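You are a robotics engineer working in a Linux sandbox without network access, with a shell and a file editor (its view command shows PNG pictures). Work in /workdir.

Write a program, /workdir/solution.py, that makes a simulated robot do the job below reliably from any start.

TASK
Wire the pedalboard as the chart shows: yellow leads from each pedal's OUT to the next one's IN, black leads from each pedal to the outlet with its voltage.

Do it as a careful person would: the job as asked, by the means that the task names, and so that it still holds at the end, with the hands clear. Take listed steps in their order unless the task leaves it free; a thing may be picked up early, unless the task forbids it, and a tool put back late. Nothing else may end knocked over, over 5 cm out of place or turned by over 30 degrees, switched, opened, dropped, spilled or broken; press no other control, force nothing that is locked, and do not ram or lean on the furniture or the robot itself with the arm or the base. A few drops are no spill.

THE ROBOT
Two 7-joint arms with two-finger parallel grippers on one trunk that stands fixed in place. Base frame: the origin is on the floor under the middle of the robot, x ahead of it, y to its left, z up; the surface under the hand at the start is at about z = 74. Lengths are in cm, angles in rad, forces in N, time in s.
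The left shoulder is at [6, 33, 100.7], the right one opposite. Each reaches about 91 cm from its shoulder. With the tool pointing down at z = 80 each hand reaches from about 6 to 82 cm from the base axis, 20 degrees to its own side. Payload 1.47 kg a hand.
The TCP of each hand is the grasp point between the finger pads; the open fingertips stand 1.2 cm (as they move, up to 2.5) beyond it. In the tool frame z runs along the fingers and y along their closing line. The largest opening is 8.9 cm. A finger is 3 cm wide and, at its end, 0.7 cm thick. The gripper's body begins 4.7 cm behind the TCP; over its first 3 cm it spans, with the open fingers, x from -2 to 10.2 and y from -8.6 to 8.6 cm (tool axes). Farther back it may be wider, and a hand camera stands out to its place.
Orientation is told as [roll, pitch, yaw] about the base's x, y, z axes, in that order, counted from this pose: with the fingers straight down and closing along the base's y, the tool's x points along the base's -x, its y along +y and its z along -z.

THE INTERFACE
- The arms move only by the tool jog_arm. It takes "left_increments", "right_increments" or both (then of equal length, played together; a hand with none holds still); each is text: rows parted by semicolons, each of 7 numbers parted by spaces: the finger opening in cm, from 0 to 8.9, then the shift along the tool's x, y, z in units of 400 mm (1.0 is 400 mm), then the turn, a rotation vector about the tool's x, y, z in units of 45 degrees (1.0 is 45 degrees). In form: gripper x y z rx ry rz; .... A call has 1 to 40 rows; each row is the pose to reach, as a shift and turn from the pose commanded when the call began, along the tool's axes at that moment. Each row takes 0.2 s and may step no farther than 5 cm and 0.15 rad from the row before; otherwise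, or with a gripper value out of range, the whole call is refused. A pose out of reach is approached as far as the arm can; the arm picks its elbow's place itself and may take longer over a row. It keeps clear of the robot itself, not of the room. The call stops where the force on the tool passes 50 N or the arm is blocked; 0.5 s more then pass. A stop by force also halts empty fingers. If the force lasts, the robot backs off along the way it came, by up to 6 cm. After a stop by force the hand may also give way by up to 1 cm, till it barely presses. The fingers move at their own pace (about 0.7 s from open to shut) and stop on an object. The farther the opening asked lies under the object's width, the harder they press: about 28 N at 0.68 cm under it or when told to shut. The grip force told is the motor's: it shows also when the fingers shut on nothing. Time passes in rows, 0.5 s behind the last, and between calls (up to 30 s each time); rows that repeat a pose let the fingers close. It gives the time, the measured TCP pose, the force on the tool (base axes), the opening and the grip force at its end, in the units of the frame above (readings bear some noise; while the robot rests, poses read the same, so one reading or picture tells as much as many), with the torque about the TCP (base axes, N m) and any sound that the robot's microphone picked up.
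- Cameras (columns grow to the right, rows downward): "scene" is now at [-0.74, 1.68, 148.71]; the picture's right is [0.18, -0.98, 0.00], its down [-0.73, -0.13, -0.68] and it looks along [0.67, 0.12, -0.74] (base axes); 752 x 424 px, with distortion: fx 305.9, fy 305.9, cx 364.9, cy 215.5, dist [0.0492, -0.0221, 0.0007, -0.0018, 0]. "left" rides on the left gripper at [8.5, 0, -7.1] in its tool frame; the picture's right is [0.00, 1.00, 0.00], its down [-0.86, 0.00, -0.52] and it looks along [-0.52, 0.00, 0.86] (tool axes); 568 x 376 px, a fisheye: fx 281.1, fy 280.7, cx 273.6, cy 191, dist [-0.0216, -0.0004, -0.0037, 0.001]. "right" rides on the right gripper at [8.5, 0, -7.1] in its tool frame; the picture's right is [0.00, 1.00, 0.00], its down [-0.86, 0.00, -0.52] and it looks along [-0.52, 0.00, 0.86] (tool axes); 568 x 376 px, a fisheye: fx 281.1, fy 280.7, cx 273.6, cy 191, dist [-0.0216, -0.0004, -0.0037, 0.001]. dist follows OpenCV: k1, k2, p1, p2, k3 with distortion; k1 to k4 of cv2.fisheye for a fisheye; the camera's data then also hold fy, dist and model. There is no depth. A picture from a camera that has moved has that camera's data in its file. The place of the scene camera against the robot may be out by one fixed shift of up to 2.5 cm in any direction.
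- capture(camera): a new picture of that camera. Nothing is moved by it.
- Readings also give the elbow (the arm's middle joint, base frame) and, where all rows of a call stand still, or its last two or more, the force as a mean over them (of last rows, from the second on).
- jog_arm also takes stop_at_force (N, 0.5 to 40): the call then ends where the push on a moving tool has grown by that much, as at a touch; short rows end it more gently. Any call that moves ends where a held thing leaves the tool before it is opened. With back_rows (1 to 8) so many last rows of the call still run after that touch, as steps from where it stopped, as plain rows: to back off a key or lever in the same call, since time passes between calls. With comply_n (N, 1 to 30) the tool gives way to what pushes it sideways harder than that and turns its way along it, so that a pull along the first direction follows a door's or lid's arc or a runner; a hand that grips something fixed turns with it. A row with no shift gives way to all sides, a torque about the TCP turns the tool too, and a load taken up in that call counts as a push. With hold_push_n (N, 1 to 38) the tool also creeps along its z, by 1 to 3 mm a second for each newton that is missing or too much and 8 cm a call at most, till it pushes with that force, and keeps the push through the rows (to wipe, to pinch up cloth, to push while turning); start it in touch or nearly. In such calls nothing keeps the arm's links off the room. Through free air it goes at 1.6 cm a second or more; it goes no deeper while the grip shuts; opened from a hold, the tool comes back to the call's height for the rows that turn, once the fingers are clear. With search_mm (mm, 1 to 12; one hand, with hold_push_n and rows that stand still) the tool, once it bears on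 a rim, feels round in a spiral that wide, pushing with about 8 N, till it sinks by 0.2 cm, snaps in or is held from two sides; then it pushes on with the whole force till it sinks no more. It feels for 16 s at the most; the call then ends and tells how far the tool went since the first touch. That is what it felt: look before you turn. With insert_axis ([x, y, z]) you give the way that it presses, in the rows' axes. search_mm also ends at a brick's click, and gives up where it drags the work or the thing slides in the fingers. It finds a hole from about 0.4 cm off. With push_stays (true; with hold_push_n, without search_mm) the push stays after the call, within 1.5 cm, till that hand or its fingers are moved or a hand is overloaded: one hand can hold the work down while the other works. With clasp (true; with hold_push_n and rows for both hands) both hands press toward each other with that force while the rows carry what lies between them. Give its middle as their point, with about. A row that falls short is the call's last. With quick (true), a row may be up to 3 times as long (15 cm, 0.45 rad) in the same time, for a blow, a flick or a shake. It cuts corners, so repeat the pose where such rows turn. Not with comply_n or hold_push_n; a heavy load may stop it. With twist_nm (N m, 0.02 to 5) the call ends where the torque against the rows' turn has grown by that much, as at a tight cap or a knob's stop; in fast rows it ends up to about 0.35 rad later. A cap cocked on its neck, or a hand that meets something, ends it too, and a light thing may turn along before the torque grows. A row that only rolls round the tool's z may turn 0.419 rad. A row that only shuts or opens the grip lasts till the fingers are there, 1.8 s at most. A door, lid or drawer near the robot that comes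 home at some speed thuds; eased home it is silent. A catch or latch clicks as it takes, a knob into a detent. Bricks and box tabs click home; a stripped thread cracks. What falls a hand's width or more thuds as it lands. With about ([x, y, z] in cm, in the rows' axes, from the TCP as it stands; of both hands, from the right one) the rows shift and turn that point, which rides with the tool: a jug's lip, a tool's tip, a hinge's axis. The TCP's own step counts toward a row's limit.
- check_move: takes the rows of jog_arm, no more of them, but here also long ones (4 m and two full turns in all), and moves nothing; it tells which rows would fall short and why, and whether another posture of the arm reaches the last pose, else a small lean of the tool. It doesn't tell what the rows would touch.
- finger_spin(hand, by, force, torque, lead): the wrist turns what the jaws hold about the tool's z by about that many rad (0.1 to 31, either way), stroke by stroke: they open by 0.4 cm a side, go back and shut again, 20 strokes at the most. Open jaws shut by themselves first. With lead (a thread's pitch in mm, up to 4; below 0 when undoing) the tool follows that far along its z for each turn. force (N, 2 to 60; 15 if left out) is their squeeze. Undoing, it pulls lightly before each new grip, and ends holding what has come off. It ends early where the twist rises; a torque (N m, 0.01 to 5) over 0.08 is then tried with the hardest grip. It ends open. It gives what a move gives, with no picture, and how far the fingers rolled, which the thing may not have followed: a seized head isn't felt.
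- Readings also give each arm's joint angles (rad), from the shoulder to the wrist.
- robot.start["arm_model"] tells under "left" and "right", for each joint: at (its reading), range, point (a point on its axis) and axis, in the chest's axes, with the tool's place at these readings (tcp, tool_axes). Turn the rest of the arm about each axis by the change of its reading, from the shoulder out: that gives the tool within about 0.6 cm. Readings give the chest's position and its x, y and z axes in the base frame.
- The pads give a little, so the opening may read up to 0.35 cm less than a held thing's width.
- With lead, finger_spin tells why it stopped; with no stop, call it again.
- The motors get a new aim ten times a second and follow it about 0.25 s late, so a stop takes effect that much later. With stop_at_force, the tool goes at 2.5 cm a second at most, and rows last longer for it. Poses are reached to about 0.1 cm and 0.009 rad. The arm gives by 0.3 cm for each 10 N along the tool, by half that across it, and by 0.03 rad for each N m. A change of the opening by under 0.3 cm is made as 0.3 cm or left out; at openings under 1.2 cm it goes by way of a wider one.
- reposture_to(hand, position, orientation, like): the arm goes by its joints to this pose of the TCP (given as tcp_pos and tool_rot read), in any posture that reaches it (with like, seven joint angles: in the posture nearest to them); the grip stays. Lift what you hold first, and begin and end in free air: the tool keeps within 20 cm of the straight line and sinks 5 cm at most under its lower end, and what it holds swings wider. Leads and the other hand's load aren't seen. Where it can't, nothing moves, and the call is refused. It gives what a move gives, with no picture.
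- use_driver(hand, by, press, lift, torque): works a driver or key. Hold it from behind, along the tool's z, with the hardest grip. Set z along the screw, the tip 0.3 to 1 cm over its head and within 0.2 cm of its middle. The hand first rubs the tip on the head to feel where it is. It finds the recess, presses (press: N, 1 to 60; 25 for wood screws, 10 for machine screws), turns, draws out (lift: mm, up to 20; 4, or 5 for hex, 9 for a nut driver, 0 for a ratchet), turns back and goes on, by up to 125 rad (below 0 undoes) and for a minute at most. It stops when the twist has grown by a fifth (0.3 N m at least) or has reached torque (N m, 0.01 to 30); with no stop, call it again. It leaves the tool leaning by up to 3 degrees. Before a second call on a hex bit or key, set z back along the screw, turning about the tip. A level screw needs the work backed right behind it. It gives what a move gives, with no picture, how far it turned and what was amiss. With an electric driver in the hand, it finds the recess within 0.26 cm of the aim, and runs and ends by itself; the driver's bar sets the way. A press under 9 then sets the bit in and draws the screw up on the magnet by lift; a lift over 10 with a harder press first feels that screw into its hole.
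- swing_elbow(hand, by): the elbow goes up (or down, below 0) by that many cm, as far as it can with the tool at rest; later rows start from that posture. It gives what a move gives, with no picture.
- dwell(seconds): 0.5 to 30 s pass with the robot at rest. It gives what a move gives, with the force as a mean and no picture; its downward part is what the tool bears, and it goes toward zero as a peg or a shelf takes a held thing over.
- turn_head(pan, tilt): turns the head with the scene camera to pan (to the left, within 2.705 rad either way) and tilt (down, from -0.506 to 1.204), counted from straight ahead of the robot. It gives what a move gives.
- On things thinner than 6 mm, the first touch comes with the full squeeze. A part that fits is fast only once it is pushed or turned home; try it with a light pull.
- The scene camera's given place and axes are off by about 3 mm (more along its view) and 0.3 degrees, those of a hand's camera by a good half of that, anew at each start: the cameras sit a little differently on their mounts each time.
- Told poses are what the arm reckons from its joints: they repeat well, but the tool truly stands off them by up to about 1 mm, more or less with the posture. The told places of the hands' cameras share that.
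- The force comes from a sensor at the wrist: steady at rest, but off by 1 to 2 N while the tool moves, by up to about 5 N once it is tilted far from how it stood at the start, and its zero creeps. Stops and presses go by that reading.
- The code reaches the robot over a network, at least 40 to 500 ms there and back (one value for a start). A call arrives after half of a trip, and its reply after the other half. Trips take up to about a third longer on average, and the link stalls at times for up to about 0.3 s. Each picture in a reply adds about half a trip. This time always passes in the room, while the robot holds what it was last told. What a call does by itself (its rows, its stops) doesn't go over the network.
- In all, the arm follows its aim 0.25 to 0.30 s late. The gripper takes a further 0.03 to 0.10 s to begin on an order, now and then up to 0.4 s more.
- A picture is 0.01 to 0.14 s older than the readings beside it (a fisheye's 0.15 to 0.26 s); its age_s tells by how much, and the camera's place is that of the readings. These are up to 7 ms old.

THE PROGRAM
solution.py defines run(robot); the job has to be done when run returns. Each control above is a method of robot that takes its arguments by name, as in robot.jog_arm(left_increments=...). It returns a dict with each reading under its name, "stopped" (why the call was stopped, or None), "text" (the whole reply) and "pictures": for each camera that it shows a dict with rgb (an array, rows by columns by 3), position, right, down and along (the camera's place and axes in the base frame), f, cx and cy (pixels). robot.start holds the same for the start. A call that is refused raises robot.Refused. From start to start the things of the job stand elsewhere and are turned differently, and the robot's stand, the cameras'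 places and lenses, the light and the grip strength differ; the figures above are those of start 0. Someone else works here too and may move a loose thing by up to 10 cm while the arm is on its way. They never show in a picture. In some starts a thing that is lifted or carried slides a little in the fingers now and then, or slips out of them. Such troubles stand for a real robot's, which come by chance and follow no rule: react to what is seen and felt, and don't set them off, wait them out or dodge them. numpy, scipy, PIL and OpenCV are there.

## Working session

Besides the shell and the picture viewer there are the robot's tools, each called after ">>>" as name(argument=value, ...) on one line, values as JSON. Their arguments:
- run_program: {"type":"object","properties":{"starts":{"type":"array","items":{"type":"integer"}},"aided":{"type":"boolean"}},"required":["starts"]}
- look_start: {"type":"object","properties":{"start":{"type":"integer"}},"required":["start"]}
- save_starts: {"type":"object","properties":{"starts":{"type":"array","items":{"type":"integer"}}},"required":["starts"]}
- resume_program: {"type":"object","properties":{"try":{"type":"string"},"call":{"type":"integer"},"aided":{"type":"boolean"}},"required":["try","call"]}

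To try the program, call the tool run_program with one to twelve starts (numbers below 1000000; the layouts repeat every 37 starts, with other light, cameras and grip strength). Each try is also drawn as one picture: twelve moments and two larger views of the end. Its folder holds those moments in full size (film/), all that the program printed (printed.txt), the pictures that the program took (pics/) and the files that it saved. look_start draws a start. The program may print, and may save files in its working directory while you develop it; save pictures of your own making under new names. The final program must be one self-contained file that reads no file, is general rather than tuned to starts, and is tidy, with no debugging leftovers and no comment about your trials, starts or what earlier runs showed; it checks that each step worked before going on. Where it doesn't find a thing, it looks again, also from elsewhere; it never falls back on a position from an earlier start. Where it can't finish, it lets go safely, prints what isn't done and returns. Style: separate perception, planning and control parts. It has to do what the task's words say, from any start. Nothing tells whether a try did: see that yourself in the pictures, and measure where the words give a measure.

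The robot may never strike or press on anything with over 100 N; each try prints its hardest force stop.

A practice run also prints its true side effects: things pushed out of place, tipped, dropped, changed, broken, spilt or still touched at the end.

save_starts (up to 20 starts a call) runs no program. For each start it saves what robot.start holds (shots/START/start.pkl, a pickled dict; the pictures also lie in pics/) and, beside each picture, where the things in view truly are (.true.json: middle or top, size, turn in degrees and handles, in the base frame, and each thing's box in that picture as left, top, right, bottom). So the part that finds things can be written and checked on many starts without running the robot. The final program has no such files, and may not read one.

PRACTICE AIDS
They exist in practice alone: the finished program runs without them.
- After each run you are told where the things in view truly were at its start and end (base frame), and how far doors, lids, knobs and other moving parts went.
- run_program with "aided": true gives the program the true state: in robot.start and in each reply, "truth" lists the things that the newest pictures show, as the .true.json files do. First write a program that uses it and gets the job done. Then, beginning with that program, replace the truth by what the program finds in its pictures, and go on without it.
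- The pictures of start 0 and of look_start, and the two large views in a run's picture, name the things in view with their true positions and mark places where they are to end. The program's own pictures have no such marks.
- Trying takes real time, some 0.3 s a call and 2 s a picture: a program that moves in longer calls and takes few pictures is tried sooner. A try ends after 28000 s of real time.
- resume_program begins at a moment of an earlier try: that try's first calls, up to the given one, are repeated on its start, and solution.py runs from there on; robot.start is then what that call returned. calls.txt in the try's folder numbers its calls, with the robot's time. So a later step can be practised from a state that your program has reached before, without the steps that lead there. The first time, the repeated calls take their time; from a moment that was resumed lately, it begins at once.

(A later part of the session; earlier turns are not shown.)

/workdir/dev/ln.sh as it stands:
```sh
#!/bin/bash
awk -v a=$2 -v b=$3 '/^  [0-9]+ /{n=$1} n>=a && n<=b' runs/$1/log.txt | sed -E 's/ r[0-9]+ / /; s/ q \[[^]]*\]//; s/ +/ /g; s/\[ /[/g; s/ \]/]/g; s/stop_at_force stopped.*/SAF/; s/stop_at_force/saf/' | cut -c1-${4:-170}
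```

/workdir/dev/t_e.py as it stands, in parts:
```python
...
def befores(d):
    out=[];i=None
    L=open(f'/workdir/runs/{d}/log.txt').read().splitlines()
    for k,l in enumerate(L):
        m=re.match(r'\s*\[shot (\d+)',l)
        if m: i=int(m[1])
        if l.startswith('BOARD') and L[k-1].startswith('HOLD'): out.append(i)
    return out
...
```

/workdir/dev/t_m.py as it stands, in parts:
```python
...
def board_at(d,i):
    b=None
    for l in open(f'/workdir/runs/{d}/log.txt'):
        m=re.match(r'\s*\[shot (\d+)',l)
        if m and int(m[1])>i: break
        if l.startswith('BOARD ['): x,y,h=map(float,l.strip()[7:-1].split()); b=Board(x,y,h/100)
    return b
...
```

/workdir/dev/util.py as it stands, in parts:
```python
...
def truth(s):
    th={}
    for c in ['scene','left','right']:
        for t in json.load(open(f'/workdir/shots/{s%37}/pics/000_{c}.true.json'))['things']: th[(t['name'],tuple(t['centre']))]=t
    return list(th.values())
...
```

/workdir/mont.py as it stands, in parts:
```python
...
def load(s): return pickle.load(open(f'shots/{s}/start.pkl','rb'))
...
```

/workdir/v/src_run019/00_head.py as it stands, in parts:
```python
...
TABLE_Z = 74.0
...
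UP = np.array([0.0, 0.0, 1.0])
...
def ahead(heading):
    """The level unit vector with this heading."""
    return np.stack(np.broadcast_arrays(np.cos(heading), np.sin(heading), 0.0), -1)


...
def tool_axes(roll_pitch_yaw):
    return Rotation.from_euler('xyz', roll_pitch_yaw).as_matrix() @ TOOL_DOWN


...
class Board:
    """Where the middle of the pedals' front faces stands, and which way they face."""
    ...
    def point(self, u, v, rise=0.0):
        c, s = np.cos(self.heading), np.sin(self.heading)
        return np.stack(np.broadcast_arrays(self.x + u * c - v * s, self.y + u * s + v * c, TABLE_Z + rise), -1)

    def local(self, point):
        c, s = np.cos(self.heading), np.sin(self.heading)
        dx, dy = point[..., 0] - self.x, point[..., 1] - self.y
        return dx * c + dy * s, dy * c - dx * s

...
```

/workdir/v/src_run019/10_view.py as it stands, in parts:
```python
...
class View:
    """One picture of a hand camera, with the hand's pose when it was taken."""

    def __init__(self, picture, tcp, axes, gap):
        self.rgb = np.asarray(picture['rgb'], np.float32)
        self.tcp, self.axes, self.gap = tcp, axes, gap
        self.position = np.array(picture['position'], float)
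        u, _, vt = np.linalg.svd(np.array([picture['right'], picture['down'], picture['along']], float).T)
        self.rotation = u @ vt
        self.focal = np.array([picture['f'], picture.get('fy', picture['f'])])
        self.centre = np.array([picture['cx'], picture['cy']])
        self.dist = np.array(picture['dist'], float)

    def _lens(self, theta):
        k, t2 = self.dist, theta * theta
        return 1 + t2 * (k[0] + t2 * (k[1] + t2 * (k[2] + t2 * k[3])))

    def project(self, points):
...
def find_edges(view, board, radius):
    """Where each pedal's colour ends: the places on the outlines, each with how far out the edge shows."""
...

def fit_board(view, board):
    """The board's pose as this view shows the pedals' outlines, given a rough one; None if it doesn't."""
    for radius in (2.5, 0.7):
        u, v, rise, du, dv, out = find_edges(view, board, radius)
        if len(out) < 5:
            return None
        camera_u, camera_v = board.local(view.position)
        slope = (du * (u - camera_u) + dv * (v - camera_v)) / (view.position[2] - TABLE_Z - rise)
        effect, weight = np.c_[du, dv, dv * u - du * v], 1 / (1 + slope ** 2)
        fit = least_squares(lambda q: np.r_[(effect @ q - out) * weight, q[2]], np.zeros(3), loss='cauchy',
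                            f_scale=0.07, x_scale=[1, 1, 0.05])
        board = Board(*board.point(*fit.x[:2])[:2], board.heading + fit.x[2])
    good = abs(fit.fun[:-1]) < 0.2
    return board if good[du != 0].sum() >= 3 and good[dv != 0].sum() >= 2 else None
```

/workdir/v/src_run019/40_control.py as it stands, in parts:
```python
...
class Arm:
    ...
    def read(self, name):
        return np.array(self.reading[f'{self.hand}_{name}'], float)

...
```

```bash
cd /workdir; for s in 0 1 13 26; do echo "#### $s"; python dev/hl.py 019_start$s | cut -c1-200 | head -60; done; python -m dev.t_u 019_start0 019_start1 019_start13 019_start26 012_start0 012_start1 012_start13 012_start26
```

```text
#### 0
 #0c3
== FUZZ OUT, PHASER IN
 a0 #2c9 F6(-16,16) l H0.00 g1.39:2.15 g1.39:2.09 STOP@29[ the arm was blocked (hand on ] SNAP
 a1 #6c44 S(-16,26)2 l H0.00 g1.39:2.01 g1.39:1.99 STOP@63[ the arm was blocked (hand on ] SNAP
== PHASER OUT, DELAY IN
 a0 #10c77 F4(-16,-1) l H0.00 g1.39:2.29 g1.39:2.22 STOP@97[ the arm was blocked (hand on ] SNAP
 a1 #14c112 S(-18,2)2 l H0.00 g1.39:2.12 g1.39:2.02 STOP@132[ the arm was blocked (hand on ] SNAP
== DELAY OUT, REVERB IN
 a0 #18c148 F4(-10,-20) r H0.00 g1.39:2.08 g1.39:2.11 STOP@162[ the force on the tool passed ] STOP@168[ the arm was blocked; the comm] SNAP
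 a1 #22c182 S(-2,-20)19 nograsp TUG(-6,-19>-20,-24)
 a2 #23c194 S(-8,18)2635 S(-2,-20)18 nograsp TUG(-7,-19>-19,-26)
 a3 #25c208 S(-8,18)2651 S(-2,-19)18 nograsp TUG(-6,-19>-20,-24)
 a4 #27c222 S(-1,-19)18 nograsp TUG(-6,-19>-19,-27)
 a5 #28c234 S(-1,-19)19 nograsp TUG(-6,-19>-19,-26)
 a6 #29c246 S(-2,-20)18 nograsp TUG(-7,-19>-19,-4)
 a7 #30c258 S(-2,-20)17 nograsp TUG(-7,-19>-19,-4)
 a8 #31c270 S(-2,-20)17 nograsp TUG(-6,-20>-19,-27)
 a9 #32c282 S(-9,19)2488 S(-2,-21)16 nograsp TUG(-7,-20>-20,-24) STOP@291[ the held thing left the tool;]
== FUZZ 9V, POWER 9V
 a0 #34c296 F4(-8,23) l H0.00 g1.19:2.09 g1.19:2.04 STOP@314[ it sank and bears again, or i] search STOP@317[ the arm was blocked (hand on ] SNAP
 a1 #38c329 S(-2,22)4 nograsp TUG(-8,22>-17,28)
 a2 #39c340 S(-1,23)10 nograsp TUG(-8,24>-21,30)
 a3 #40c351 S(-1,23)10 nograsp TUG(-8,23>-18,29)
 a4 #41c362 S(-1,23)9 nograsp TUG(-7,25>-19,29)
 a5 #42c373 S(-2,19)5/6 nograsp TUG(-9,22>-20,30)
 a6 #43c385 S(-22,31)3/53 l H0.00 g1.19:2.02 g1.19:1.95 search STOP@407[ it sank and bears again, or i] search STOP@410[ the arm was blocked; the comm] SNAP
== PHASER 18V, POWER 18V
 a0 #47c423 F2(-17,33) l H0.00 g1.19:2.09 g1.19:2.02 STOP@444[ the arm was blocked; the comm] SNAP
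 a1 #51c456 S(-18,32)8 l H0.00 g1.19:2.01 g1.19:1.94 STOP@474[ it sank and bears again, or i] search STOP@477[ the arm was blocked (hand on ] SNAP
== REVERB 24V, POWER 24V
 a0 #55c490 F6(-12,-29) r H0.00 g1.19:1.89 g1.19:1.89 STOP@508[ it sank and bears again, or i] search STOP@511[ the arm was blocked (hand on ] SNAP
 a1 #59c523 S(-22,-16)3 l H0.00 g1.16:2.10 g1.19:2.05 STOP@542[ it sank and bears again, or i] search STOP@545[ the arm was blocked (hand on ] SNAP
== DELAY 12V, POWER 12V
 a0 #63c558 F3(-2,-38) r H0.00 g1.19:2.10 g1.19:2.19 search STOP@580[ the arm was blocked (hand on ] SNAP
 a1 #67c593 S(-12,-39)5 r!indirect H0.00 g1.19:1.95 SETDOWN [-21. -28.]
 a2 #70c609 S(-22,-28)7 l H0.00 g1.19:2.10 g1.19:2.09 STOP@628[ it sank and bears again, or i] search SNAP NOT SEATED FUZZ OUT NOT SEATED FUZZ 9V NOT SEATED PHASER 18V NOT SEATED POWER 9V NOT SEATED P
== FUZZ OUT, PHASER IN
 a0 #77c648 S(-4,-20)2202 S(-1,18)16 nograsp TUG(-6,17>-17,26)
 a1 #79c658 S(-3,-20)2057 S(-1,17)16 nograsp TUG(-6,17>-17,26)
 a2 #81c668 S(-3,-20)2031 S- S(-2,-21)2727 S- TUG(-6,18>-18,26)
 a3 #85c685 S(-3,-20)2240 S- S(-2,-21)2654 S- TUG(-6,18>-18,26)
 a4 #89c699 S(-3,-20)2139 S- S(-2,-21)2223 S- TUG(-6,18>-18,26)
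 a5 #93c716 S(-3,-20)2276 S- S(-2,-21)2167 S- TUG(-6,18>-20,6)
 a6 #97c733 S(-3,-20)2138 S(-1,17)14 nograsp TUG(-7,18>-20,7)
 a7 #99c743 S(-2,-21)2613 S- S(-2,-21)2236 S- TUG(-6,18>-20,6)
 a8 #103c760 S(-2,-21)2608 S- S(-2,-21)2241 S- TUG(-6,18>-20,6)
 a9 #107c777 S(-4,-20)2281 S- S(-2,-21)2470 S- TUG(-6,18>-20,6)
== DELAY OUT, REVERB IN
 a0 #111c794 S(-2,-21)19 nograsp TUG(-6,-21>-18,-29)
#### 1
 #0c3
== FUZZ OUT, PHASER IN
 a0 #2c9 F6(-22,13) l H0.00 g1.41:2.20 g1.41:2.21 SNAP
 a1 #6c41 S(-9,26)2 l H0.17
 a2 #8c48 S(-9,26)2 l TUG(-13,20>-11,1)
 a3 THUD@58 #9c60 S(-15,14)8/23 l H0.00 g1.41:2.12 g1.41:2.12 STOP@79[ the arm was blocked; the comm] SNAP
== PHASER OUT, DELAY IN
 a0 #13c93 F6(-19,6) l H0.00 g1.41:2.16 g1.41:2.22 SNAP
 a1 #17c131 S(-20,2)1/22 l H0.00 g1.41:2.23 g1.41:2.27 STOP@152[ the arm was blocked; the comm] SNAP
== DELAY OUT, REVERB IN
 a0 #21c170 F2(-14,-14) r H0.02 g1.41:2.13 g1.41:2.25 SNAP
 a1 #25c206 S(-10,-6)2 r H0.15
 a2 #27c213 S(-10,-6)2 r H0.15 g1.41:2.23 g1.41:2.32 STOP@230[ it sank and bears again, or i] search SNAP
== FUZZ 9V, POWER 9V
 a0 #31c247 F4(-9,25) l H0.03
 a1 #33c254 F4(-18,38) l H0.05
 a2 #35c261 F4(-18,42) l H0.04
 a3 #37c268 F4(-9,25) l H0.03 g1.22:2.02 hooked g1.22:2.08 search STOP@291[ the arm was blocked (hand on ] SNAP
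 a4 #41c303 S(-24,33)3 l H0.00 g1.22:1.90 g1.22:2.14 search SNAP
== PHASER 18V, POWER 18V
 a0 #45c336 F3(-18,39) l H0.04 g1.22:2.40 g1.22:2.45 search STOP@358[ the arm was blocked (hand on ] nosnap STOP@374[ the arm was blocked (hand on ] nosnap STOP@391[ the arm was blocked (hand on ] SNA
 a1 #51c404 S(-24,36)4/25 l H0.03 g1.22:1.94 g1.22:2.04 search SNAP
== REVERB 24V, POWER 24V
 a0 #55c438 F4(-11,-26) r H0.04
 a1 #57c445 F4(-9,-23) r H0.05
 a2 #59c452 F4(-24,-33) r H0.00 g1.22:2.03 g1.22:2.01 STOP@470[ it sank and bears again, or i] search SNAP
 a3 #63c477 S(-22,-35)12/35 r H0.00 g1.22:1.96 g1.22:1.94 search SNAP
== DELAY 12V, POWER 12V
 a0 #67c510 F2(-9,-23) r H0.04 g1.22:2.48 g1.22:2.55 SNAP
 a1 #71c541 S(-26,-24)9 r H0.06
 a2 #73c548 S(-26,-24)12 r H0.05 g1.22:1.90 g1.22:1.95 STOP@566[ it sank and bears again, or i] search SNAP
#### 13
 #0c3
== FUZZ OUT, PHASER IN
 a0 #2c9 F6(-13,17) l H0.00 g1.41:2.00 g1.41:2.09 STOP@29[ the arm was blocked (hand on ] SNAP
 a1 #6c42 S(-16,25)2 l H0.00 g1.37:2.00 g1.41:2.05 STOP@61[ the arm was blocked (hand on ] SNAP
== PHASER OUT, DELAY IN
 a0 #10c75 F4(-14,1) r H0.00 g1.41:2.22 g1.41:2.15 STOP@96[ the arm was blocked (hand on ] SNAP
 a1 #14c114 S(-16,2)2/27 l H0.00 g1.41:2.16 g1.41:2.15 STOP@134[ the arm was blocked (hand on ] SNAP
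== DELAY OUT, REVERB IN
 a0 #18c151 F4(-10,-16) r H0.00 g1.41:2.15 g1.41:1.98 STOP@170[ the arm was blocked (hand on ] SNAP
 a1 #22c187 S(-10,-8)2 r H0.00 g1.37:2.07 g1.41:2.11 STOP@206[ the arm was blocked (hand on ] SNAP
== FUZZ 9V, POWER 9V
 a0 #26c222 F4(-14,29) l H0.00 g1.22:1.91 g1.22:1.90 search STOP@243[ the arm was blocked (hand on ] SNAP
 a1 #30c255 S(-13,30)5/16 l H0.00 g1.22:1.89 g1.22:1.91 search STOP@276[ the arm was blocked (hand on ] SNAP
== PHASER 18V, POWER 18V
 a0 #34c288 F2(-22,36) l H0.00 g1.22:1.87 g1.22:1.93 STOP@309[ the arm was blocked (hand on ] SNAP
 a1 #38c321 S(-18,35)5 l H0.00 g1.22:1.96 g1.22:1.91 search STOP@343[ the arm was blocked; the comm] nosnap NOBOARD STOP@359[ the arm was blocked; the comm] nosnap NOBOARD STOP@376[ the arm was blocke
== REVERB 24V, POWER 24V
 a0 #45c399 F5(-15,-27) r H0.00 g1.22:1.81
 a1 #48c411 F6(-14,-31) r H0.00 g1.22:1.89 g1.22:1.79 search STOP@432[ the arm was blocked (hand on ] SNAP
 a2 #52c445 S(-2,-22)5 nograsp TUG(-6,-24>-14,-31)
 a3 #53c453 S(-1,-20)18 nograsp TUG(-7,-23>-19,-39)
 a4 #54c464 S(-2,-21)6/18 nograsp TUG(-8,-22>-15,-34)
 a5 #55c475 S(-2,-22)5/18 nograsp TUG(-8,-23>-14,-4)
 a6 #56c486 S(-2,-22)5/19 nograsp TUG(-7,-22>-14,-34)
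 a7 #57c497 S(-2,-21)5/18 nograsp TUG(-8,-21>-14,-32)
 a8 #58c508 S(-2,-22)6/20 nograsp TUG(-10,-22>-16,-34)
 a9 #59c519 S(-2,-22)5/20 nograsp TUG(-10,-23>-18,-36)
== DELAY 12V, POWER 12V
 a0 #60c530 F6(-13,-38) r H0.00 g1.22:1.84
 a1 #63c542 F6(-15,-42) r H0.00 g1.22:1.79
 a2 #66c554 F7(-13,-38) r H0.00 g1.22:1.67
 a3 #69c566 F4(-15,-42) r H0.00 g1.22:1.92 g1.22:1.87 search STOP@588[ the arm was blocked (hand on ] SNAP
 a4 #73c602 S(-28,-25)4 r H0.00 g1.22:2.15 g1.22:2.05 search STOP@623[ the arm was blocked; the comm] SNAP NOT SEATED POWER 24V
== REVERB 24V, POWER 24V
 a0 #80c649 S(-2,-22)5/19 nograsp TUG(-9,-22>-15,-33)
 a1 #81c660 S(-2,-21)5/18 nograsp TUG(-8,-22>-15,-32)
 a2 #82c671 S(-2,-21)5/18 nograsp TUG(-7,-21>-14,-32)
 a3 #83c682 S(-2,-21)4/11 nograsp TUG(-6,-21>-14,-30)
 a4 #84c690 S(-2,-21)9/13 nograsp TUG(-9,-21>-16,-32)
 a5 #85c701 S(-2,-21)4/11 nograsp TUG(-8,-21>-14,-32)
 a6 #86c712 S(-2,-21)9/14 nograsp TUG(-10,-24>-17,-34)
 a7 #87c723 S(-2,-21)10/14 nograsp TUG(-9,-22>-16,-32)
 a8 #88c734 S(-2,-21)10/19 nograsp TUG(-11,-24>-17,-34)
#### 26
 #0c3
== FUZZ OUT, PHASER IN
 a0 #2c9 F6(-16,17) l H0.00 g1.41:2.03 g1.41:1.94 SNAP
 a1 #6c45 S(-16,26)2 l H0.00 g1.41:2.12 g1.41:2.17 STOP@64[ the arm was blocked (hand on ] SNAP
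== PHASER OUT, DELAY IN
 a0 #10c78 F4(-17,1) l H0.00 g1.41:2.08 g1.41:2.07 SNAP
 a1 #14c113 S(-18,2)2/24 l H0.00 g1.41:2.10 g1.41:2.09 SNAP
== DELAY OUT, REVERB IN
 a0 #18c146 F4(-15,-15) r H0.00 g1.41:NO
 a1 #21c158 F4(-19,-15) r H0.00 g1.41:NO
 a2 #24c170 F3(-15,-15) r H0.00 g1.41:2.25 g1.41:1.97 SNAP
 a3 #28c201 S(-14,-8)2 r H0.00 g1.41:2.14 g1.41:2.07 SNAP
== FUZZ 9V, POWER 9V
 a0 #32c233 F4(-8,27) l H0.00 g1.20:1.86 g1.20:1.80 STOP@253[ the arm was blocked (hand on ] SNAP
 a1 #36c266 S(-4,34)314 S(-3,20)83 S(-4,34)195 S(-4,35)67 TUG(-9,20>-12,28)
 a2 #40c283 S(-4,34)310 S(-3,20)83 S(-3,33)176 S(-17,36)22/39 TUG(-8,20>-13,27)
 a3 #44c300 S(-4,34)20/26 S(-3,20)82 S(-4,34)195 S(-17,36)22/43 TUG(-10,35>-11,27)
 a4 #48c317 S(-6,29)88 S(-3,20)82 S(-16,38)15/18 l H0.00 g1.20:1.90 g1.20:1.82 STOP@340[ it sank and bears again, or i] search SNAP
== PHASER 18V, POWER 18V
 a0 #54c354 F2(-7,29) l H0.00 g1.20:1.77
 a1 #57c366 F2(-15,29)notwin l H0.00 g1.20:1.86 g1.20:1.90 SNAP
 a2 #61c398 S(-7,29)666 S(-6,29)747 S(-6,29)338 S(-6,29)156 TUG(-8,-8>-21,15)
 a3 #65c416 S(-6,29)620 S(-7,29)763 S(-1,19)152 S(-7,29)146 TUG(-8,-6>-21,16)
 a4 #69c434 S(-6,29)468 S(-7,29)721 S(-6,29)21 S(-6,29)161 TUG(-5,28>-17,24)
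 a5 #73c451 S(-14,23)370 S(-14,23)410 S(-14,23)25 S(-14,23)38 TUG(-11,15>-15,-2)
 a6 #77c468 S(-14,23)361 S(-14,23)412 S(-14,23)273 S(-14,23)45 TUG(-8,-7>-21,16)
 a7 #81c486 S(-14,23)375 S(-14,23)391 S(-14,23)267 S(-14,23)249 TUG(-9,-6>-18,21)
 a8 #85c503 S(-14,23)371 S(-14,23)417 S(-14,23)274 S(-14,23)257 TUG(-9,-7>-21,16)
 a9 #89c521 S(-14,23)375 S(-14,23)396 S(-14,23)272 S- TUG(-8,-7>-21,16)
== REVERB 24V, POWER 24V
 a0 #93c539 F4(-9,-22) r H0.04
 a1 #95c546 F4(-11,-26) r H0.00 g1.20:1.90 hooked g1.20:1.78 search SNAP
 a2 #99c578 S(-5,-27)13 r Hnograsp
 a3 #101c585 S(-5,-27)13 r Hnograsp
 a4 #103c592 S(-5,-27)13 r TUG(-9,-27>-16,-31)
 a5 #104c604 S(-11,-30)11/36 r H0.00 g1.20:2.10 g1.15:2.12 search SNAP
== DELAY 12V, POWER 12V
 a0 #108c636 F3(-13,-35) r H0.00 g1.20:1.85 g1.20:1.70 search SNAP
 a1 #112c668 S(-18,-38)317 S(-18,-38)15 r H0.00 g1.20:2.10 g1.20:1.91 STOP@689[ it sank and bears again, or i] search SNAP NOT SEATED POWER 18V
== PHASER 18V, POWER 18V
 a0 #120c710 S(-15,23)380 S(-2,2)32/49 S(-15,23)276 S(-15,23)45 TUG(-13,-8>-21,5)
 a1 #124c727 S(-2,-16)62 S(-2,-5)27/27 S(-15,23)279 S(-15,23)50 TUG(-14,-9>-20,8)
 a2 #128c744 S(-2,-16)58 S(-2,-5)28/30 S(-14,23)284 S(-15,23)49 TUG(-13,-9>-20,8)
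 a3 #132c761 S(-2,-16)65 S(-2,2)30 S(-15,23)278 S(-15,23)52 TUG(-13,-9>-18,10)
 a4 #136c778 S(-2,-4)26 S(-2,-5)27/31 S(-14,23)280 S(-15,23)54 TUG(-13,-9>-19,8)
 a5 #140c795 S(-2,-16)53 S(-2,-5)26/32 S(-15,23)104 S(-15,23)51 TUG(-6,17>-13,5)
 a6 #144c809 S(-2,-16)65 S(-15,23)397 S(-15,23)28 S(-15,23)45 TUG(-12,18>-16,4)
 a7 #148c826 S(-2,-16)24 S(-15,23)391 S(-15,23)278 S(-15,23)55 TUGNone
 a8 #152c834 S(-2,-16)52 S(-2,-5)28/32 S(-14,23)268 S(-15,23)54 TUG(-14,-9>-21,8)
 a9 #156c852 S(-2,-16)68 S(-3,2)32 S(-15,23)25 S(-15,23)47 TUG(-13,18>-11,33) NOT SEATED POWER 18V
start0 PHASER IN   from (-16,+1) h1.9 R opens       -> (-16,+11) h1.6 c2
start0 DELAY IN    from (-16,+8) h2.1 R opens       -> (-18,+11) h1.8 c2
start0 DELAY OUT   from (-10,-5) h1.8 L closes      -> (-2,-5) h3.1 c19
start0 FUZZ 9V     from (-8,+1) h-3.0 R closes      -> (-2,-0) h-0.7 c4
start0 PHASER 18V  from (-17,+21) h3.2 L closes      -> (-18,+20) h1.9 c8
start0 REVERB 24V  from (-12,-7) h2.5 R opens       -> (-22,+6) h1.8 c3
start0 DELAY 12V   from (-2,-26) h3.3 R opens       -> (-12,-27) h-1.3 c5
start1 PHASER IN   from (-22,-2) h1.1 R opens       -> (-9,+11) h0.9 c2
start1 DELAY IN    from (-19,+15) h2.0 R opens       -> (-20,+10) h2.0 c1
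start1 REVERB IN   from (-14,+6) h2.0 R opens       -> (-10,+13) h1.5 c2
start1 FUZZ 9V     from (-9,+3) h-2.5 R closes hook -> (-24,+11) h1.7 c3
start1 PHASER 18V  from (-18,+27) h-2.9 L opens       -> (-24,+24) h2.1 c4
start1 REVERB 24V  from (-24,-10) h-2.9 R closes      -> (-22,-12) h-2.4 c12
start1 DELAY 12V   from (-9,-11) h2.7 R opens       -> (-26,-12) h-3.0 c9
start13 PHASER IN   from (-13,+2) h2.2 R opens       -> (-16,+10) h1.6 c2
start13 DELAY IN    from (-14,+10) h1.2 R opens       -> (-16,+11) h1.7 c2
start13 REVERB IN   from (-10,+3) h1.8 R opens       -> (-10,+11) h1.2 c2
start13 FUZZ 9V     from (-14,+6) h2.6 L closes      -> (-13,+8) h1.9 c5
start13 PHASER 18V  from (-22,+24) h2.9 L closes      -> (-18,+23) h2.2 c5
start13 REVERB 24V  from (-14,-8) h3.2 L closes      -> (-2,+0) h0.3 c5
start13 DELAY 12V   from (-15,-30) h2.8 L closes      -> (-28,-13) h-2.3 c4
start26 PHASER IN   from (-16,+1) h2.1 R opens       -> (-16,+11) h1.7 c2
start26 DELAY IN    from (-17,+10) h1.7 R opens       -> (-18,+11) h1.9 c2
start26 REVERB IN   from (-15,+4) h1.4 R opens       -> (-14,+11) h1.5 c2
start26 FUZZ 9V     from (-8,+4) h2.9 L closes      -> (-4,+12) h2.7 c314
start26 PHASER 18V  from (-15,+17) h2.2 ? closes      -> (-7,+17) h2.9 c666
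start26 REVERB 24V  from (-11,-3) h2.8 L closes hook -> (-5,-5) h-0.1 c13
start26 DELAY 12V   from (-13,-23) h3.0 R opens       -> (-18,-26) h-1.9 c317
start0 PHASER IN   from (-16,+1) h1.9 R opens       -> (-7,+10) h0.8 c2
start0 DELAY IN    from (-16,+7) h2.1 R opens       -> (-17,+11) h1.9 c2
start0 DELAY OUT   from (-10,-5) h1.8 L closes      -> (-1,-5) h2.8 c19
start0 FUZZ 9V     from (-17,+11) h3.2 L closes      -> (-14,+8) h2.1 c17
start0 REVERB 24V  from (-1,-15) h-3.0 R closes      -> (-8,-12) h0.2 c38
start0 DELAY OUT   from (-10,-17) h1.3 ? closes      -> (-5,+0) h-0.9 c6
start0 PHASER 18V  from (-9,+9) h-2.7 R closes      -> (-2,+1) h1.7 c40
start1 PHASER IN   from (-22,-2) h1.1 R opens       -> (-17,+11) h1.8 c2
start1 DELAY IN    from (-20,+12) h2.0 R opens       -> (-19,+10) h1.9 c2
start1 FUZZ 9V     from (-11,+1) h-2.6 R closes hook -> (-19,+12) h1.8 c5
start1 PHASER 18V  from (-20,+25) h3.3 L closes      -> (-15,+9) h2.3 c8
start1 REVERB 24V  from (-23,-12) h-2.9 R closes      -> (-16,-7) h-2.3 c29
start1 DELAY 12V   from (-8,-11) h2.7 R opens       -> (-23,-16) h-2.7 c9
start13 PHASER IN   from (-13,+2) h2.2 R opens       -> (-16,+10) h1.6 c2
start13 DELAY IN    from (-14,+10) h1.2 R opens       -> (-16,+12) h1.6 c2
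start13 REVERB IN   from (-10,+4) h1.8 R opens       -> (-10,+11) h1.1 c2
start13 FUZZ 9V     from (-14,+6) h2.6 L closes      -> (-12,+7) h2.2 c8
start13 PHASER 18V  from (-22,+25) h3.0 L closes      -> (-14,+8) h2.2 c7
start13 REVERB 24V  from (-12,+1) h-0.0 L opens       -> (-2,-6) h-0.7 c12
start13 DELAY 12V   from (-14,-30) h2.9 L closes      -> (-19,-7) h-2.9 c20
start26 FUZZ OUT    from (-8,+3) h0.5 L closes      -> (-16,+2) h0.7 c40
start26 PHASER OUT  from (-16,-9) h0.7 L closes      -> (-12,-11) h-1.5 c2
start26 DELAY OUT   from (-21,+0) h1.6 L closes      -> (-19,+15) h0.1 c468
start26 FUZZ 9V     from (-17,+13) h3.1 L closes      -> (-14,+12) h2.2 c26
start26 PHASER 18V  from (-18,+21) h0.3 ? closes      -> (-9,-33) h2.9 c2323
start26 REVERB 24V  from (-13,-12) h2.9 R opens       -> (-23,-16) h-2.9 c15
start26 DELAY 12V   from (-10,-9) h2.8 R opens  hook -> (-18,-15) h-1.7 c12
start26 FUZZ OUT    from (-14,+6) h0.8 L closes      -> (-13,-13) h-1.5 c2
start26 DELAY IN    from (-11,+18) h-0.2 R closes      -> (-14,+10) h2.8 c9
start26 REVERB IN   from (-23,+18) h-3.6 R closes      -> (-2,+1) h2.4 c16
start26 REVERB 24V  from (-4,+35) h0.0 L closes      -> (-1,+2) h-1.2 c76
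```

```bash
cd /workdir; python - <<'E'
import pickle,glob
seen=set()
for f in sorted(glob.glob('runs/019_start*/shot*.pkl')):
    st=pickle.load(open(f,'rb'))['state']
    if 'heard' in st: seen.add(repr(st['heard']))
print(seen, list(st.keys()))
E
grep -h -o "heard.*" runs/019_start*/log.txt | sort | uniq -c | sort -rn | head; ls runs/019_start1 | grep -v shot | head; python -m dev.t_p 019_start1 | tail -22 | cut -c1-220
```

```text
set() ['stopped', 'text', 't', 'left_tcp_pos', 'left_tool_rot', 'left_force', 'left_torque', 'left_finger_gap', 'left_gripper_force', 'left_joint angles', 'left_elbow', 'right_tcp_pos', 'right_tool_rot', 'right_force', 'right_torque', 'right_finger_gap', 'right_gripper_force', 'right_joint angles', 'right_elbow', "left joints allow a turn about the tool's z of", 'chest position', 'chest axes', 'head pan, tilt', 'stops so far']
     53 heard: snap
      1 heard: thud
      1 heard: snap off [0.06 0.06 0.04] tilt -0.02 yaw 0.00
      1 heard: snap off [0.04 0.57 0.04] tilt -0.03 yaw 0.01
      1 heard: snap off [0.02 0.34 0.05] tilt -0.03 yaw -0.01
      1 heard: snap off [-0.48  0.01 -0.04] tilt -0.03 yaw -0.00
      1 heard: snap off [-0.31 -0.05 -0.1 ] tilt -0.01 yaw 0.01
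      1 heard: snap off [-0.27 -0.02 -0.01] tilt -0.01 yaw 0.00
      1 heard: snap off [-0.25 -0.04  0.04] tilt -0.02 yaw 0.01
      1 heard: snap off [-0.23  0.05 -0.16] tilt -0.01 yaw -0.00
calls.txt
film
film.png
log.txt
pics
printed.txt
solution.py
t1 FUZZ 9V E [0.79, 0.35] 0.35:7 0.34:12 -0.03:12 snap h13
t1 POWER 9V E [0.84, 0.53] 0.53:5 0.52:13 0.07:13 snap h28
t1 PHASER 18V E [0.77, 0.48] 0.48:10 0.46:11 0.39:18 0.30:25 0.10:28 -0.49:23 -1.04:22 NO h15
t1 PHASER 18V E [] 0.94:-0 0.92:10 0.86:18 0.78:24 0.45:27 0.02:24 -0.54:24 -0.99:22 NO h15
t1 PHASER 18V E [] 0.98:-1 0.96:11 0.93:17 0.48:18 snap h13
t1 POWER 18V E [0.77, 0.5] 0.50:2 0.49:13 0.39:24 0.02:23 snap h28
t1 REVERB 24V E [0.72, 0.23]  snap h28
t1 POWER 24V E [0.86, 0.56] 0.56:4 0.54:14 0.44:22 0.06:23 snap h28
t1 DELAY 12V E [0.7] 0.70:-0 0.69:8 0.49:13 0.12:13 snap h27
t1 POWER 12V E [0.73, 0.25]  snap h27
```

```bash
cd /workdir; python - <<'E'
import re
def sub(path, old, new, count=1):
    s=open(path).read()
    assert s.count(old)>=1, (path, old)
    open(path,'w').write(s.replace(old,new,count))

# ---- view
sub('src/10_view.py','''    """One picture of a hand camera, with the hand's pose when it was taken."""

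    def __init__(self, picture, tcp, axes, gap):
        self.rgb = np.asarray(picture['rgb'], np.float32)
        self.tcp, self.axes, self.gap = tcp, axes, gap
        self.position = np.array(picture['position'], float)
        u, _, vt = np.linalg.svd(np.array([picture['right'], picture['down'], picture['along']], float).T)
        self.rotation = u @ vt
''','''    """One picture of a hand camera that sits setback behind its told place, with the hand's pose at the time."""

    def __init__(self, picture, tcp, axes, gap, setback=0.0):
        self.rgb = np.asarray(picture['rgb'], np.float32)
        self.tcp, self.axes, self.gap, self.setback = tcp, axes, gap, setback
        u, _, vt = np.linalg.svd(np.array([picture['right'], picture['down'], picture['along']], float).T)
        self.rotation = u @ vt
        self.position = np.array(picture['position'], float) - setback * self.rotation[:, 2]
''')
s=open('src/10_view.py').read()
s=s[:s.index('def fit_board')]+'''def fit_board(view, board):
    """The board's pose and the camera's setback that fit the pedals' outlines, given a rough pose; else None."""
    for radius in (2.5, 0.8):
        u, v, rise, du, dv, out = find_edges(view, board, radius)
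        if len(out) < 5:
            return None
        camera_u, camera_v = board.local(view.position)
        outward = np.outer(du, ahead(board.heading)) + np.outer(dv, ahead(board.heading + np.pi / 2))
        slope = (du * (u - camera_u) + dv * (v - camera_v)) / (view.position[2] - TABLE_Z - rise)
        effect = np.c_[du, dv, dv * u - du * v, (outward + np.outer(slope, UP)) @ view.rotation[:, 2]]
        fit = least_squares(lambda q: np.r_[(effect @ q - out) / (1 + slope ** 2), q[2], 0.1 * q[3]], np.zeros(4),
                            loss='cauchy', f_scale=0.07, x_scale=[1, 1, 0.05, 1])
        board = Board(*board.point(*fit.x[:2])[:2], board.heading + fit.x[2])
    good = abs(fit.fun[:-2]) < 0.2
    return (board, view.setback + fit.x[3]) if good[du != 0].sum() >= 3 and good[dv != 0].sum() >= 2 else None
'''
open('src/10_view.py','w').write(s)
E
cat > dev/t_f4.py <<'E'
from dev.t_e import *
for d in sys.argv[1:]:
    sets={'left':[],'right':[]}; print(d)
    idx=[0,1]+befores(d)
    for i in idx:
        p=pickle.load(open(f'/workdir/runs/{d}/shot{i:03d}.pkl','rb')); h=p['cam']; st=p['state']
        sb=np.median(sets[h]) if sets[h] else 0.0
        v=View(p,np.array(st[h+'_tcp_pos']),tool_axes(st[h+'_tool_rot']),st[h+'_finger_gap'],sb)
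        b=board_at(d,max(i-1,1)); f=fit_board(v,b); o=board_at(d,i) or b
        if f: sets[h].append(f[1])
        print(f'  {i:3d} {h[0]} v{b.local(v.position)[1]:6.1f}', f and np.array([f[0].x,f[0].y,100*f[0].heading,f[1]]), 'old',np.array([o.x,o.y,100*o.heading]))
E
python -m dev.t_f4 019_start0 019_start13 019_start1 019_start26; python - <<'E'
from dev.util import *
for s in (0,13,1,26):
    print(s,[(t['name'],t['centre'],t.get('turn')) for t in truth(s) if 'POWER' in t['name'].upper() and 'lead' not in t['name'] and 'plug' not in t['name']][:1])
E
```

```text
019_start0
    0 l v  16.5 [70.69 13.35 -0.26  0.24] old [70.45 13.54  0.38]
    1 r v -28.3 [70.41 13.49  0.41 -0.07] old [70.45 13.54  0.38]
    5 l v  15.2 [70.71 13.29 -0.21  0.43] old [70.51 13.28 -0.25]
    9 l v  19.1 [70.68 13.2   0.01  0.39] old [70.5  13.2  -0.06]
   13 l v  -8.8 [70.6  13.33 -0.18  0.23] old [70.5  13.41 -0.17]
   17 l v   8.8 [70.67 13.24 -0.04  0.27] old [70.55 13.24 -0.02]
   21 r v -15.0 [70.7  13.28 -0.22  0.08] old [70.67 13.27 -0.21]
   37 l v  22.4 [70.7  13.25 -0.08  0.3 ] old [70.61 13.32 -0.14]
   46 l v   4.6 [70.82 13.11 -0.87  0.28] old [70.73 12.85 -0.87]
   50 l v  11.9 [70.91 13.2  -0.92  0.29] old [70.82 13.13 -0.94]
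   54 l v   1.7 [70.91 13.24 -0.85  0.46] old [70.78 12.71 -0.83]
   58 r v -22.4 [70.79 13.25 -1.06  0.01] old [70.79 13.24 -1.11]
   62 l v  -4.7 [70.98 13.37 -0.14  0.29] old [70.88 13.64 -0.09]
   66 r v -11.7 [70.97 13.24 -0.19 -0.02] old [70.97 13.23 -0.17]
   73 l v  -1.6 [70.98 13.52 -0.09  0.29] old [70.9  13.89 -0.1 ]
019_start13
    0 l v  26.8 [69.16  2.85 -2.58  0.14] old [68.86  2.87 -1.8 ]
    1 r v -18.3 [68.89  2.89 -1.81  0.06] old [68.86  2.87 -1.8 ]
    5 l v  15.1 [69.12  2.89 -2.43 -0.03] old [69.13  2.89 -2.48]
    9 l v  19.1 [69.12  2.88 -2.03 -0.14] old [69.18  2.84 -2.02]
   13 r v  -8.9 [68.83  2.87 -1.66 -0.12] old [68.89  2.85 -1.75]
   17 l v   8.9 [69.12  2.87 -2.32 -0.19] old [69.2   2.97 -2.36]
   21 r v -19.1 [68.78  2.85 -1.83 -0.02] old [68.8   2.85 -1.83]
   25 r v -15.2 [68.99  2.69 -1.49 -0.16] old [69.06  2.64 -1.48]
   29 l v  22.3 [69.17  2.87 -1.96 -0.16] old [69.22  2.81 -1.93]
   33 l v   4.6 [69.35  2.87 -2.3  -0.14] old [69.39  3.01 -2.28]
   37 l v  11.9 [69.34  2.89 -2.31 -0.07] old [69.35  2.9  -2.36]
   41 l v   1.5 [69.38  2.95 -2.33 -0.09] old [69.41  2.91 -2.32]
   51 r v -22.4 [69.62  2.92 -3.37 -0.16] old [69.66  2.96 -3.34]
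   72 r v -12.0 [69.61  2.98 -3.26 -0.15] old [69.63  2.95 -3.16]
   76 r v  -1.5 [69.7   3.19 -3.3  -0.13] old [69.73  3.02 -3.27]
019_start1
    0 l v  26.5 [62.05  3.23 -2.46 -0.02] old [62.03  3.36 -2.41]
    1 r v -18.5 [62.07  3.4  -2.45  0.12] old [62.03  3.36 -2.41]
    5 l v  15.2 [62.    3.27 -2.56  0.  ] old [62.    3.27 -2.58]
   12 l v  19.3 [60.86  1.59  3.06 -0.03] old [60.85  1.58  3.01]
   16 l v  -8.8 [60.96  1.75  3.3  -0.07] old [60.99  1.74  3.31]
   20 l v   8.7 [61.    1.57  3.5  -0.05] old [61.02  1.57  3.52]
   24 r v -19.3 [60.99  1.72  3.18 -0.01] old [61.    1.73  3.15]
   30 r v -15.3 [61.02  1.68  3.25  0.01] old [61.01  1.68  3.28]
   40 l v  22.3 [60.95  1.66  3.33 -0.04] old [60.97  1.65  3.36]
   44 l v   4.6 [61.17  1.59  3.36 -0.04] old [61.18  1.62  3.4 ]
   48 l v  12.0 [61.03  1.65  3.15  0.04] old [61.02  1.64  3.13]
   54 l v   1.5 [62.12  1.92 -0.47  0.08] old [62.1   1.89 -0.45]
   62 r v -22.7 [62.14  1.99 -0.86 -0.03] old [62.14  1.99 -0.83]
   66 r v  -4.8 [62.06  1.94 -0.59 -0.  ] old [62.06  1.95 -0.59]
   70 r v -12.1 [62.02  1.96 -0.27 -0.01] old [62.03  1.97 -0.32]
   76 r v  -1.6 [62.06  1.99 -0.61 -0.01] old [62.06  2.   -0.65]
019_start26
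    0 l v  17.1 [54.28 13.21 -0.28  0.26] old [54.35 12.95 -0.47]
    1 r v -27.9 [54.36 12.98 -0.46  0.06] old [54.35 12.95 -0.47]
    5 l v  15.1 [54.22 13.07 -0.23  0.22] old [54.11 13.09 -0.32]
    9 l v  19.2 [54.22 13.05 -0.15  0.25] old [54.12 13.02 -0.12]
   13 l v  -8.9 [54.29 13.14 -0.34  0.18] old [54.21 13.18 -0.36]
   17 l v   8.6 [54.23 12.99 -0.36  0.18] old [54.15 12.99 -0.34]
   27 r v -19.4 [54.47 12.81 -0.28  0.16] old [54.39 12.84 -0.27]
   31 r v -15.2 [54.51 12.77 -0.36  0.18] old [54.44 12.75 -0.46]
   35 l v  22.2 [54.23 13.12 -0.35  0.2 ] old [54.18 13.17 -0.37]
   53 l v   4.5 [54.25 13.07 -0.33  0.21] old [54.19 12.84 -0.34]
   60 l v  11.8 [54.27 13.06 -0.31  0.14] old [54.23 13.05 -0.34]
   98 r v -22.4 [54.57 12.82 -0.62  0.25] old [54.51 12.76 -0.7 ]
  107 r v  -4.6 [54.52 12.82 -0.38  0.17] old [54.47 12.98 -0.34]
  111 r v -12.0 [54.59 12.83 -0.31  0.1 ] old [54.57 12.84 -0.39]
  116 r v  -1.6 [54.47 12.93 -0.26  0.17] old [54.42 13.13 -0.35]
0 []
13 []
1 []
26 []
```

```bash
cd /workdir; dev/ln.sh 019_start1 38 64 200; grep -n "^5[0-9] \|^ *5[0-9][ :.]" runs/019_start1/calls.txt | cut -c1-200 | head -12; python -m dev.t_m 019_start1 -12,34 6 8 9
```

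```text
 38 r travel0 t74 [36.08 -51.92 103.72] err [0.08 0.07 0.03] h-0.50/-0.50 tilt0.201 F [0. 0.2 0.] gap 0.00 
LINK ('FUZZ OUT', 'PHASER IN') attempt 1 empty ['FUZZ OUT']
 39 l travel0 t76 [42.47 21.96 99.45] err [-0.01 -0.02 -0.05] h-0.03/-0.03 tilt0.332 F [-0.6 -0.4 0.] gap 2.05 
 40 l jog2 t77 [42.49 22. 99.57] err [0.01 0.02 0.07] h-0.03/-0.03 tilt0.331 F [-0.7 -0.4 -0.1] gap 8.90 
 [shot 6 call 41]
SECOND [([-20.4, 2.9], 2.0, 261.3), ([-9.1, 26.3], 0.9, 1.7), ([-17.8, -18.5], 2.1, 2420.9), ([-14.3, -16.6], 2.1, 2088.8)] shown 28.50
 grasp ('left', np.float64(0.18907563025210083), np.True_, np.float64(2.671292664435358))
 42 l travel0 t80 [53.12 28.63 92.97] err [0.06 0.06 -0.03] h0.93/0.93 tilt0.096 F [-0.8 -0.3 0.1] gap 8.90 
 43 l jog3 t82 [53.03 28.51 83.52] err [-0.03 -0.06 0.02] h0.93/0.93 tilt0.101 F [-0.6 -0.4 0.1] gap 2.82 
 [shot 7 call 44]
HOVER (array([-0.54, -0.51, 0.]), np.float64(-0.0), np.float32(0.87)) (np.float64(0.1722689075630252), 2.4, 0.1)
 45 l jog3 t84 [52.96 28.56 92.98] err [-0.07 0.05 -0.02] h0.93/0.93 tilt0.105 F [-0.6 -0.4 0.] gap 2.82 
LINK ('FUZZ OUT', 'PHASER IN') attempt 2 empty ['FUZZ OUT']
 46 l travel0 t85 [42.45 21.93 99.55] err [-0.03 -0.05 0.05] h-0.03/-0.03 tilt0.334 F [-0.7 -0.1 0.] gap 2.82 
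 47 l jog2 t87 [42.5 22.07 99.42] err [0.02 0.09 -0.08] h-0.03/-0.03 tilt0.326 F [-0.7 -0.3 0.3] gap 8.90 
 [shot 8 call 48]
SECOND [([-20.4, 3.0], 2.0, 255.9), ([-14.3, -16.5], 2.1, 2088.2), ([-17.8, -18.4], 2.1, 2398.4), ([-9.1, 26.3], 0.9, 2.0)] shown 28.50
 grasp ('left', np.float64(0.23109243697478993), np.True_, np.float64(4.175237711819397))
TUG ('left', array([-13.36, 20.17]), array([-11., 1.]), np.float64(1.489842148055234))
 49 l travel0 t90 [49.15 23.78 93.02] err [-0.02 0.01 0.02] h0.91/0.91 tilt0.000 F [-0.7 -0.1 -0.4] gap 8.90 
 50 l jog3 t92 [49.26 23.74 83.45] err [0.09 -0.03 -0.05] h0.91/0.91 tilt0.002 F [-0.4 -0.4 -0.2] gap 2.05 
 51 l jog3 t93 [49.17 23.79 78.39] err [-0. 0.02 0.04] h0.91/0.91 tilt-0.003 F [-0.5 -0.4 -0.1] gap 2.05 
 52 l jog5 t95 [49.14 23.76 76.58] err [-0.03 -0.01 0.23] h0.91/0.91 tilt-0.003 F [-0.7 -0.4 0.1] gap 2.05 SAF
 53 l jog1 t96 [49.17 23.74 76.6] err [0.03 -0.02 0.02] h0.91/0.91 tilt0.002 F [-0.6 -0.1 0.] gap 0.35 
 54 l jog40 t105 [50.73 7.99 80.45] err [0.03 -0. -0.05] h1.38/1.38 tilt0.003 F [-0.5 0.4 -0.4] gap 0.35 saf 
 55 l jog14 t109 [51.05 4.61 77.11] err [0.02 0.06 0.01] h1.49/1.48 tilt0.000 F [0.1 2.6 0.4] gap 0.35 saf 
 56 l jog1 t110 [50.94 4.57 77.08] err [-0.11 -0.04 -0.03] h1.49/1.49 tilt-0.000 F [-0.1 1.9 0.2] gap 1.95 
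 57 l jog5 t112 [51.08 4.79 92.64] err [0.14 0.22 -0.36] h1.50/1.49 tilt0.007 F [0.6 2.8 -2.9] gap 1.95 
LINK ('FUZZ OUT', 'PHASER IN') attempt 3 empty ['FUZZ OUT']
 58 l travel0 t115 [42.49 21.99 99.49] err [0.01 0.01 -0.01] h-0.03/-0.03 tilt0.333 F [-0.7 -0.5 -0.2] gap 1.95 heard: thud
 59 l jog2 t117 [42.49 21.99 99.47] err [0.01 0.01 -0.03] h-0.02/-0.03 tilt0.332 F [-0.6 -0.5 -0.3] gap 8.83 
 [shot 9 call 60]
SECOND [([-15.3, 13.8], 1.2, 8.3), ([-20.4, 2.9], 2.0, 31.0), ([-17.8, -18.5], 2.1, 805.0), ([-14.3, -16.6], 2.1, 688.8), ([-1.2, 12.8], 1.6, 48.4), ([-1.2, 25.0], -1.8, 23.2), ([-1.0, 19.5], -1.8, 29
 grasp ('left', np.float64(0.0), np.True_, np.float64(0.20400737412445147))
 61 l travel0 t120 [46.77 16.46 92.98] err [0.01 -0.04 -0.02] h1.22/1.22 tilt0.105 F [-0.6 -0.3 -0.4] gap 8.83 
 62 l jog3 t122 [46.82 16.44 83.56] err [0.06 -0.06 0.06] h1.22/1.22 tilt0.092 F [-0.4 -0.2 -0.3] gap 2.85 
 [shot 10 call 63]
HOVER (array([-0.17, -0.27, 0.]), np.float64(-0.02), np.float32(0.98)) (np.float64(0.0), 2.5999999999999996, 0.1)
 64 l jog3 t124 [46.46 16.33 78.61] err [-0.09 0.08 -0.06] h1.20/1.20 tilt0.101 F [-0.7 -0.1 -0.5] gap 2.53 
50:50 91.6 s jog_arm
51:51 93.0 s jog_arm
52:52 95.1 s jog_arm
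53:53 96.2 s jog_arm
54:54 105.0 s jog_arm
55:55 108.7 s jog_arm
56:56 110.3 s jog_arm
57:57 112.1 s jog_arm
58:58 115.1 s reposture_to
59:59 116.9 s jog_arm
```

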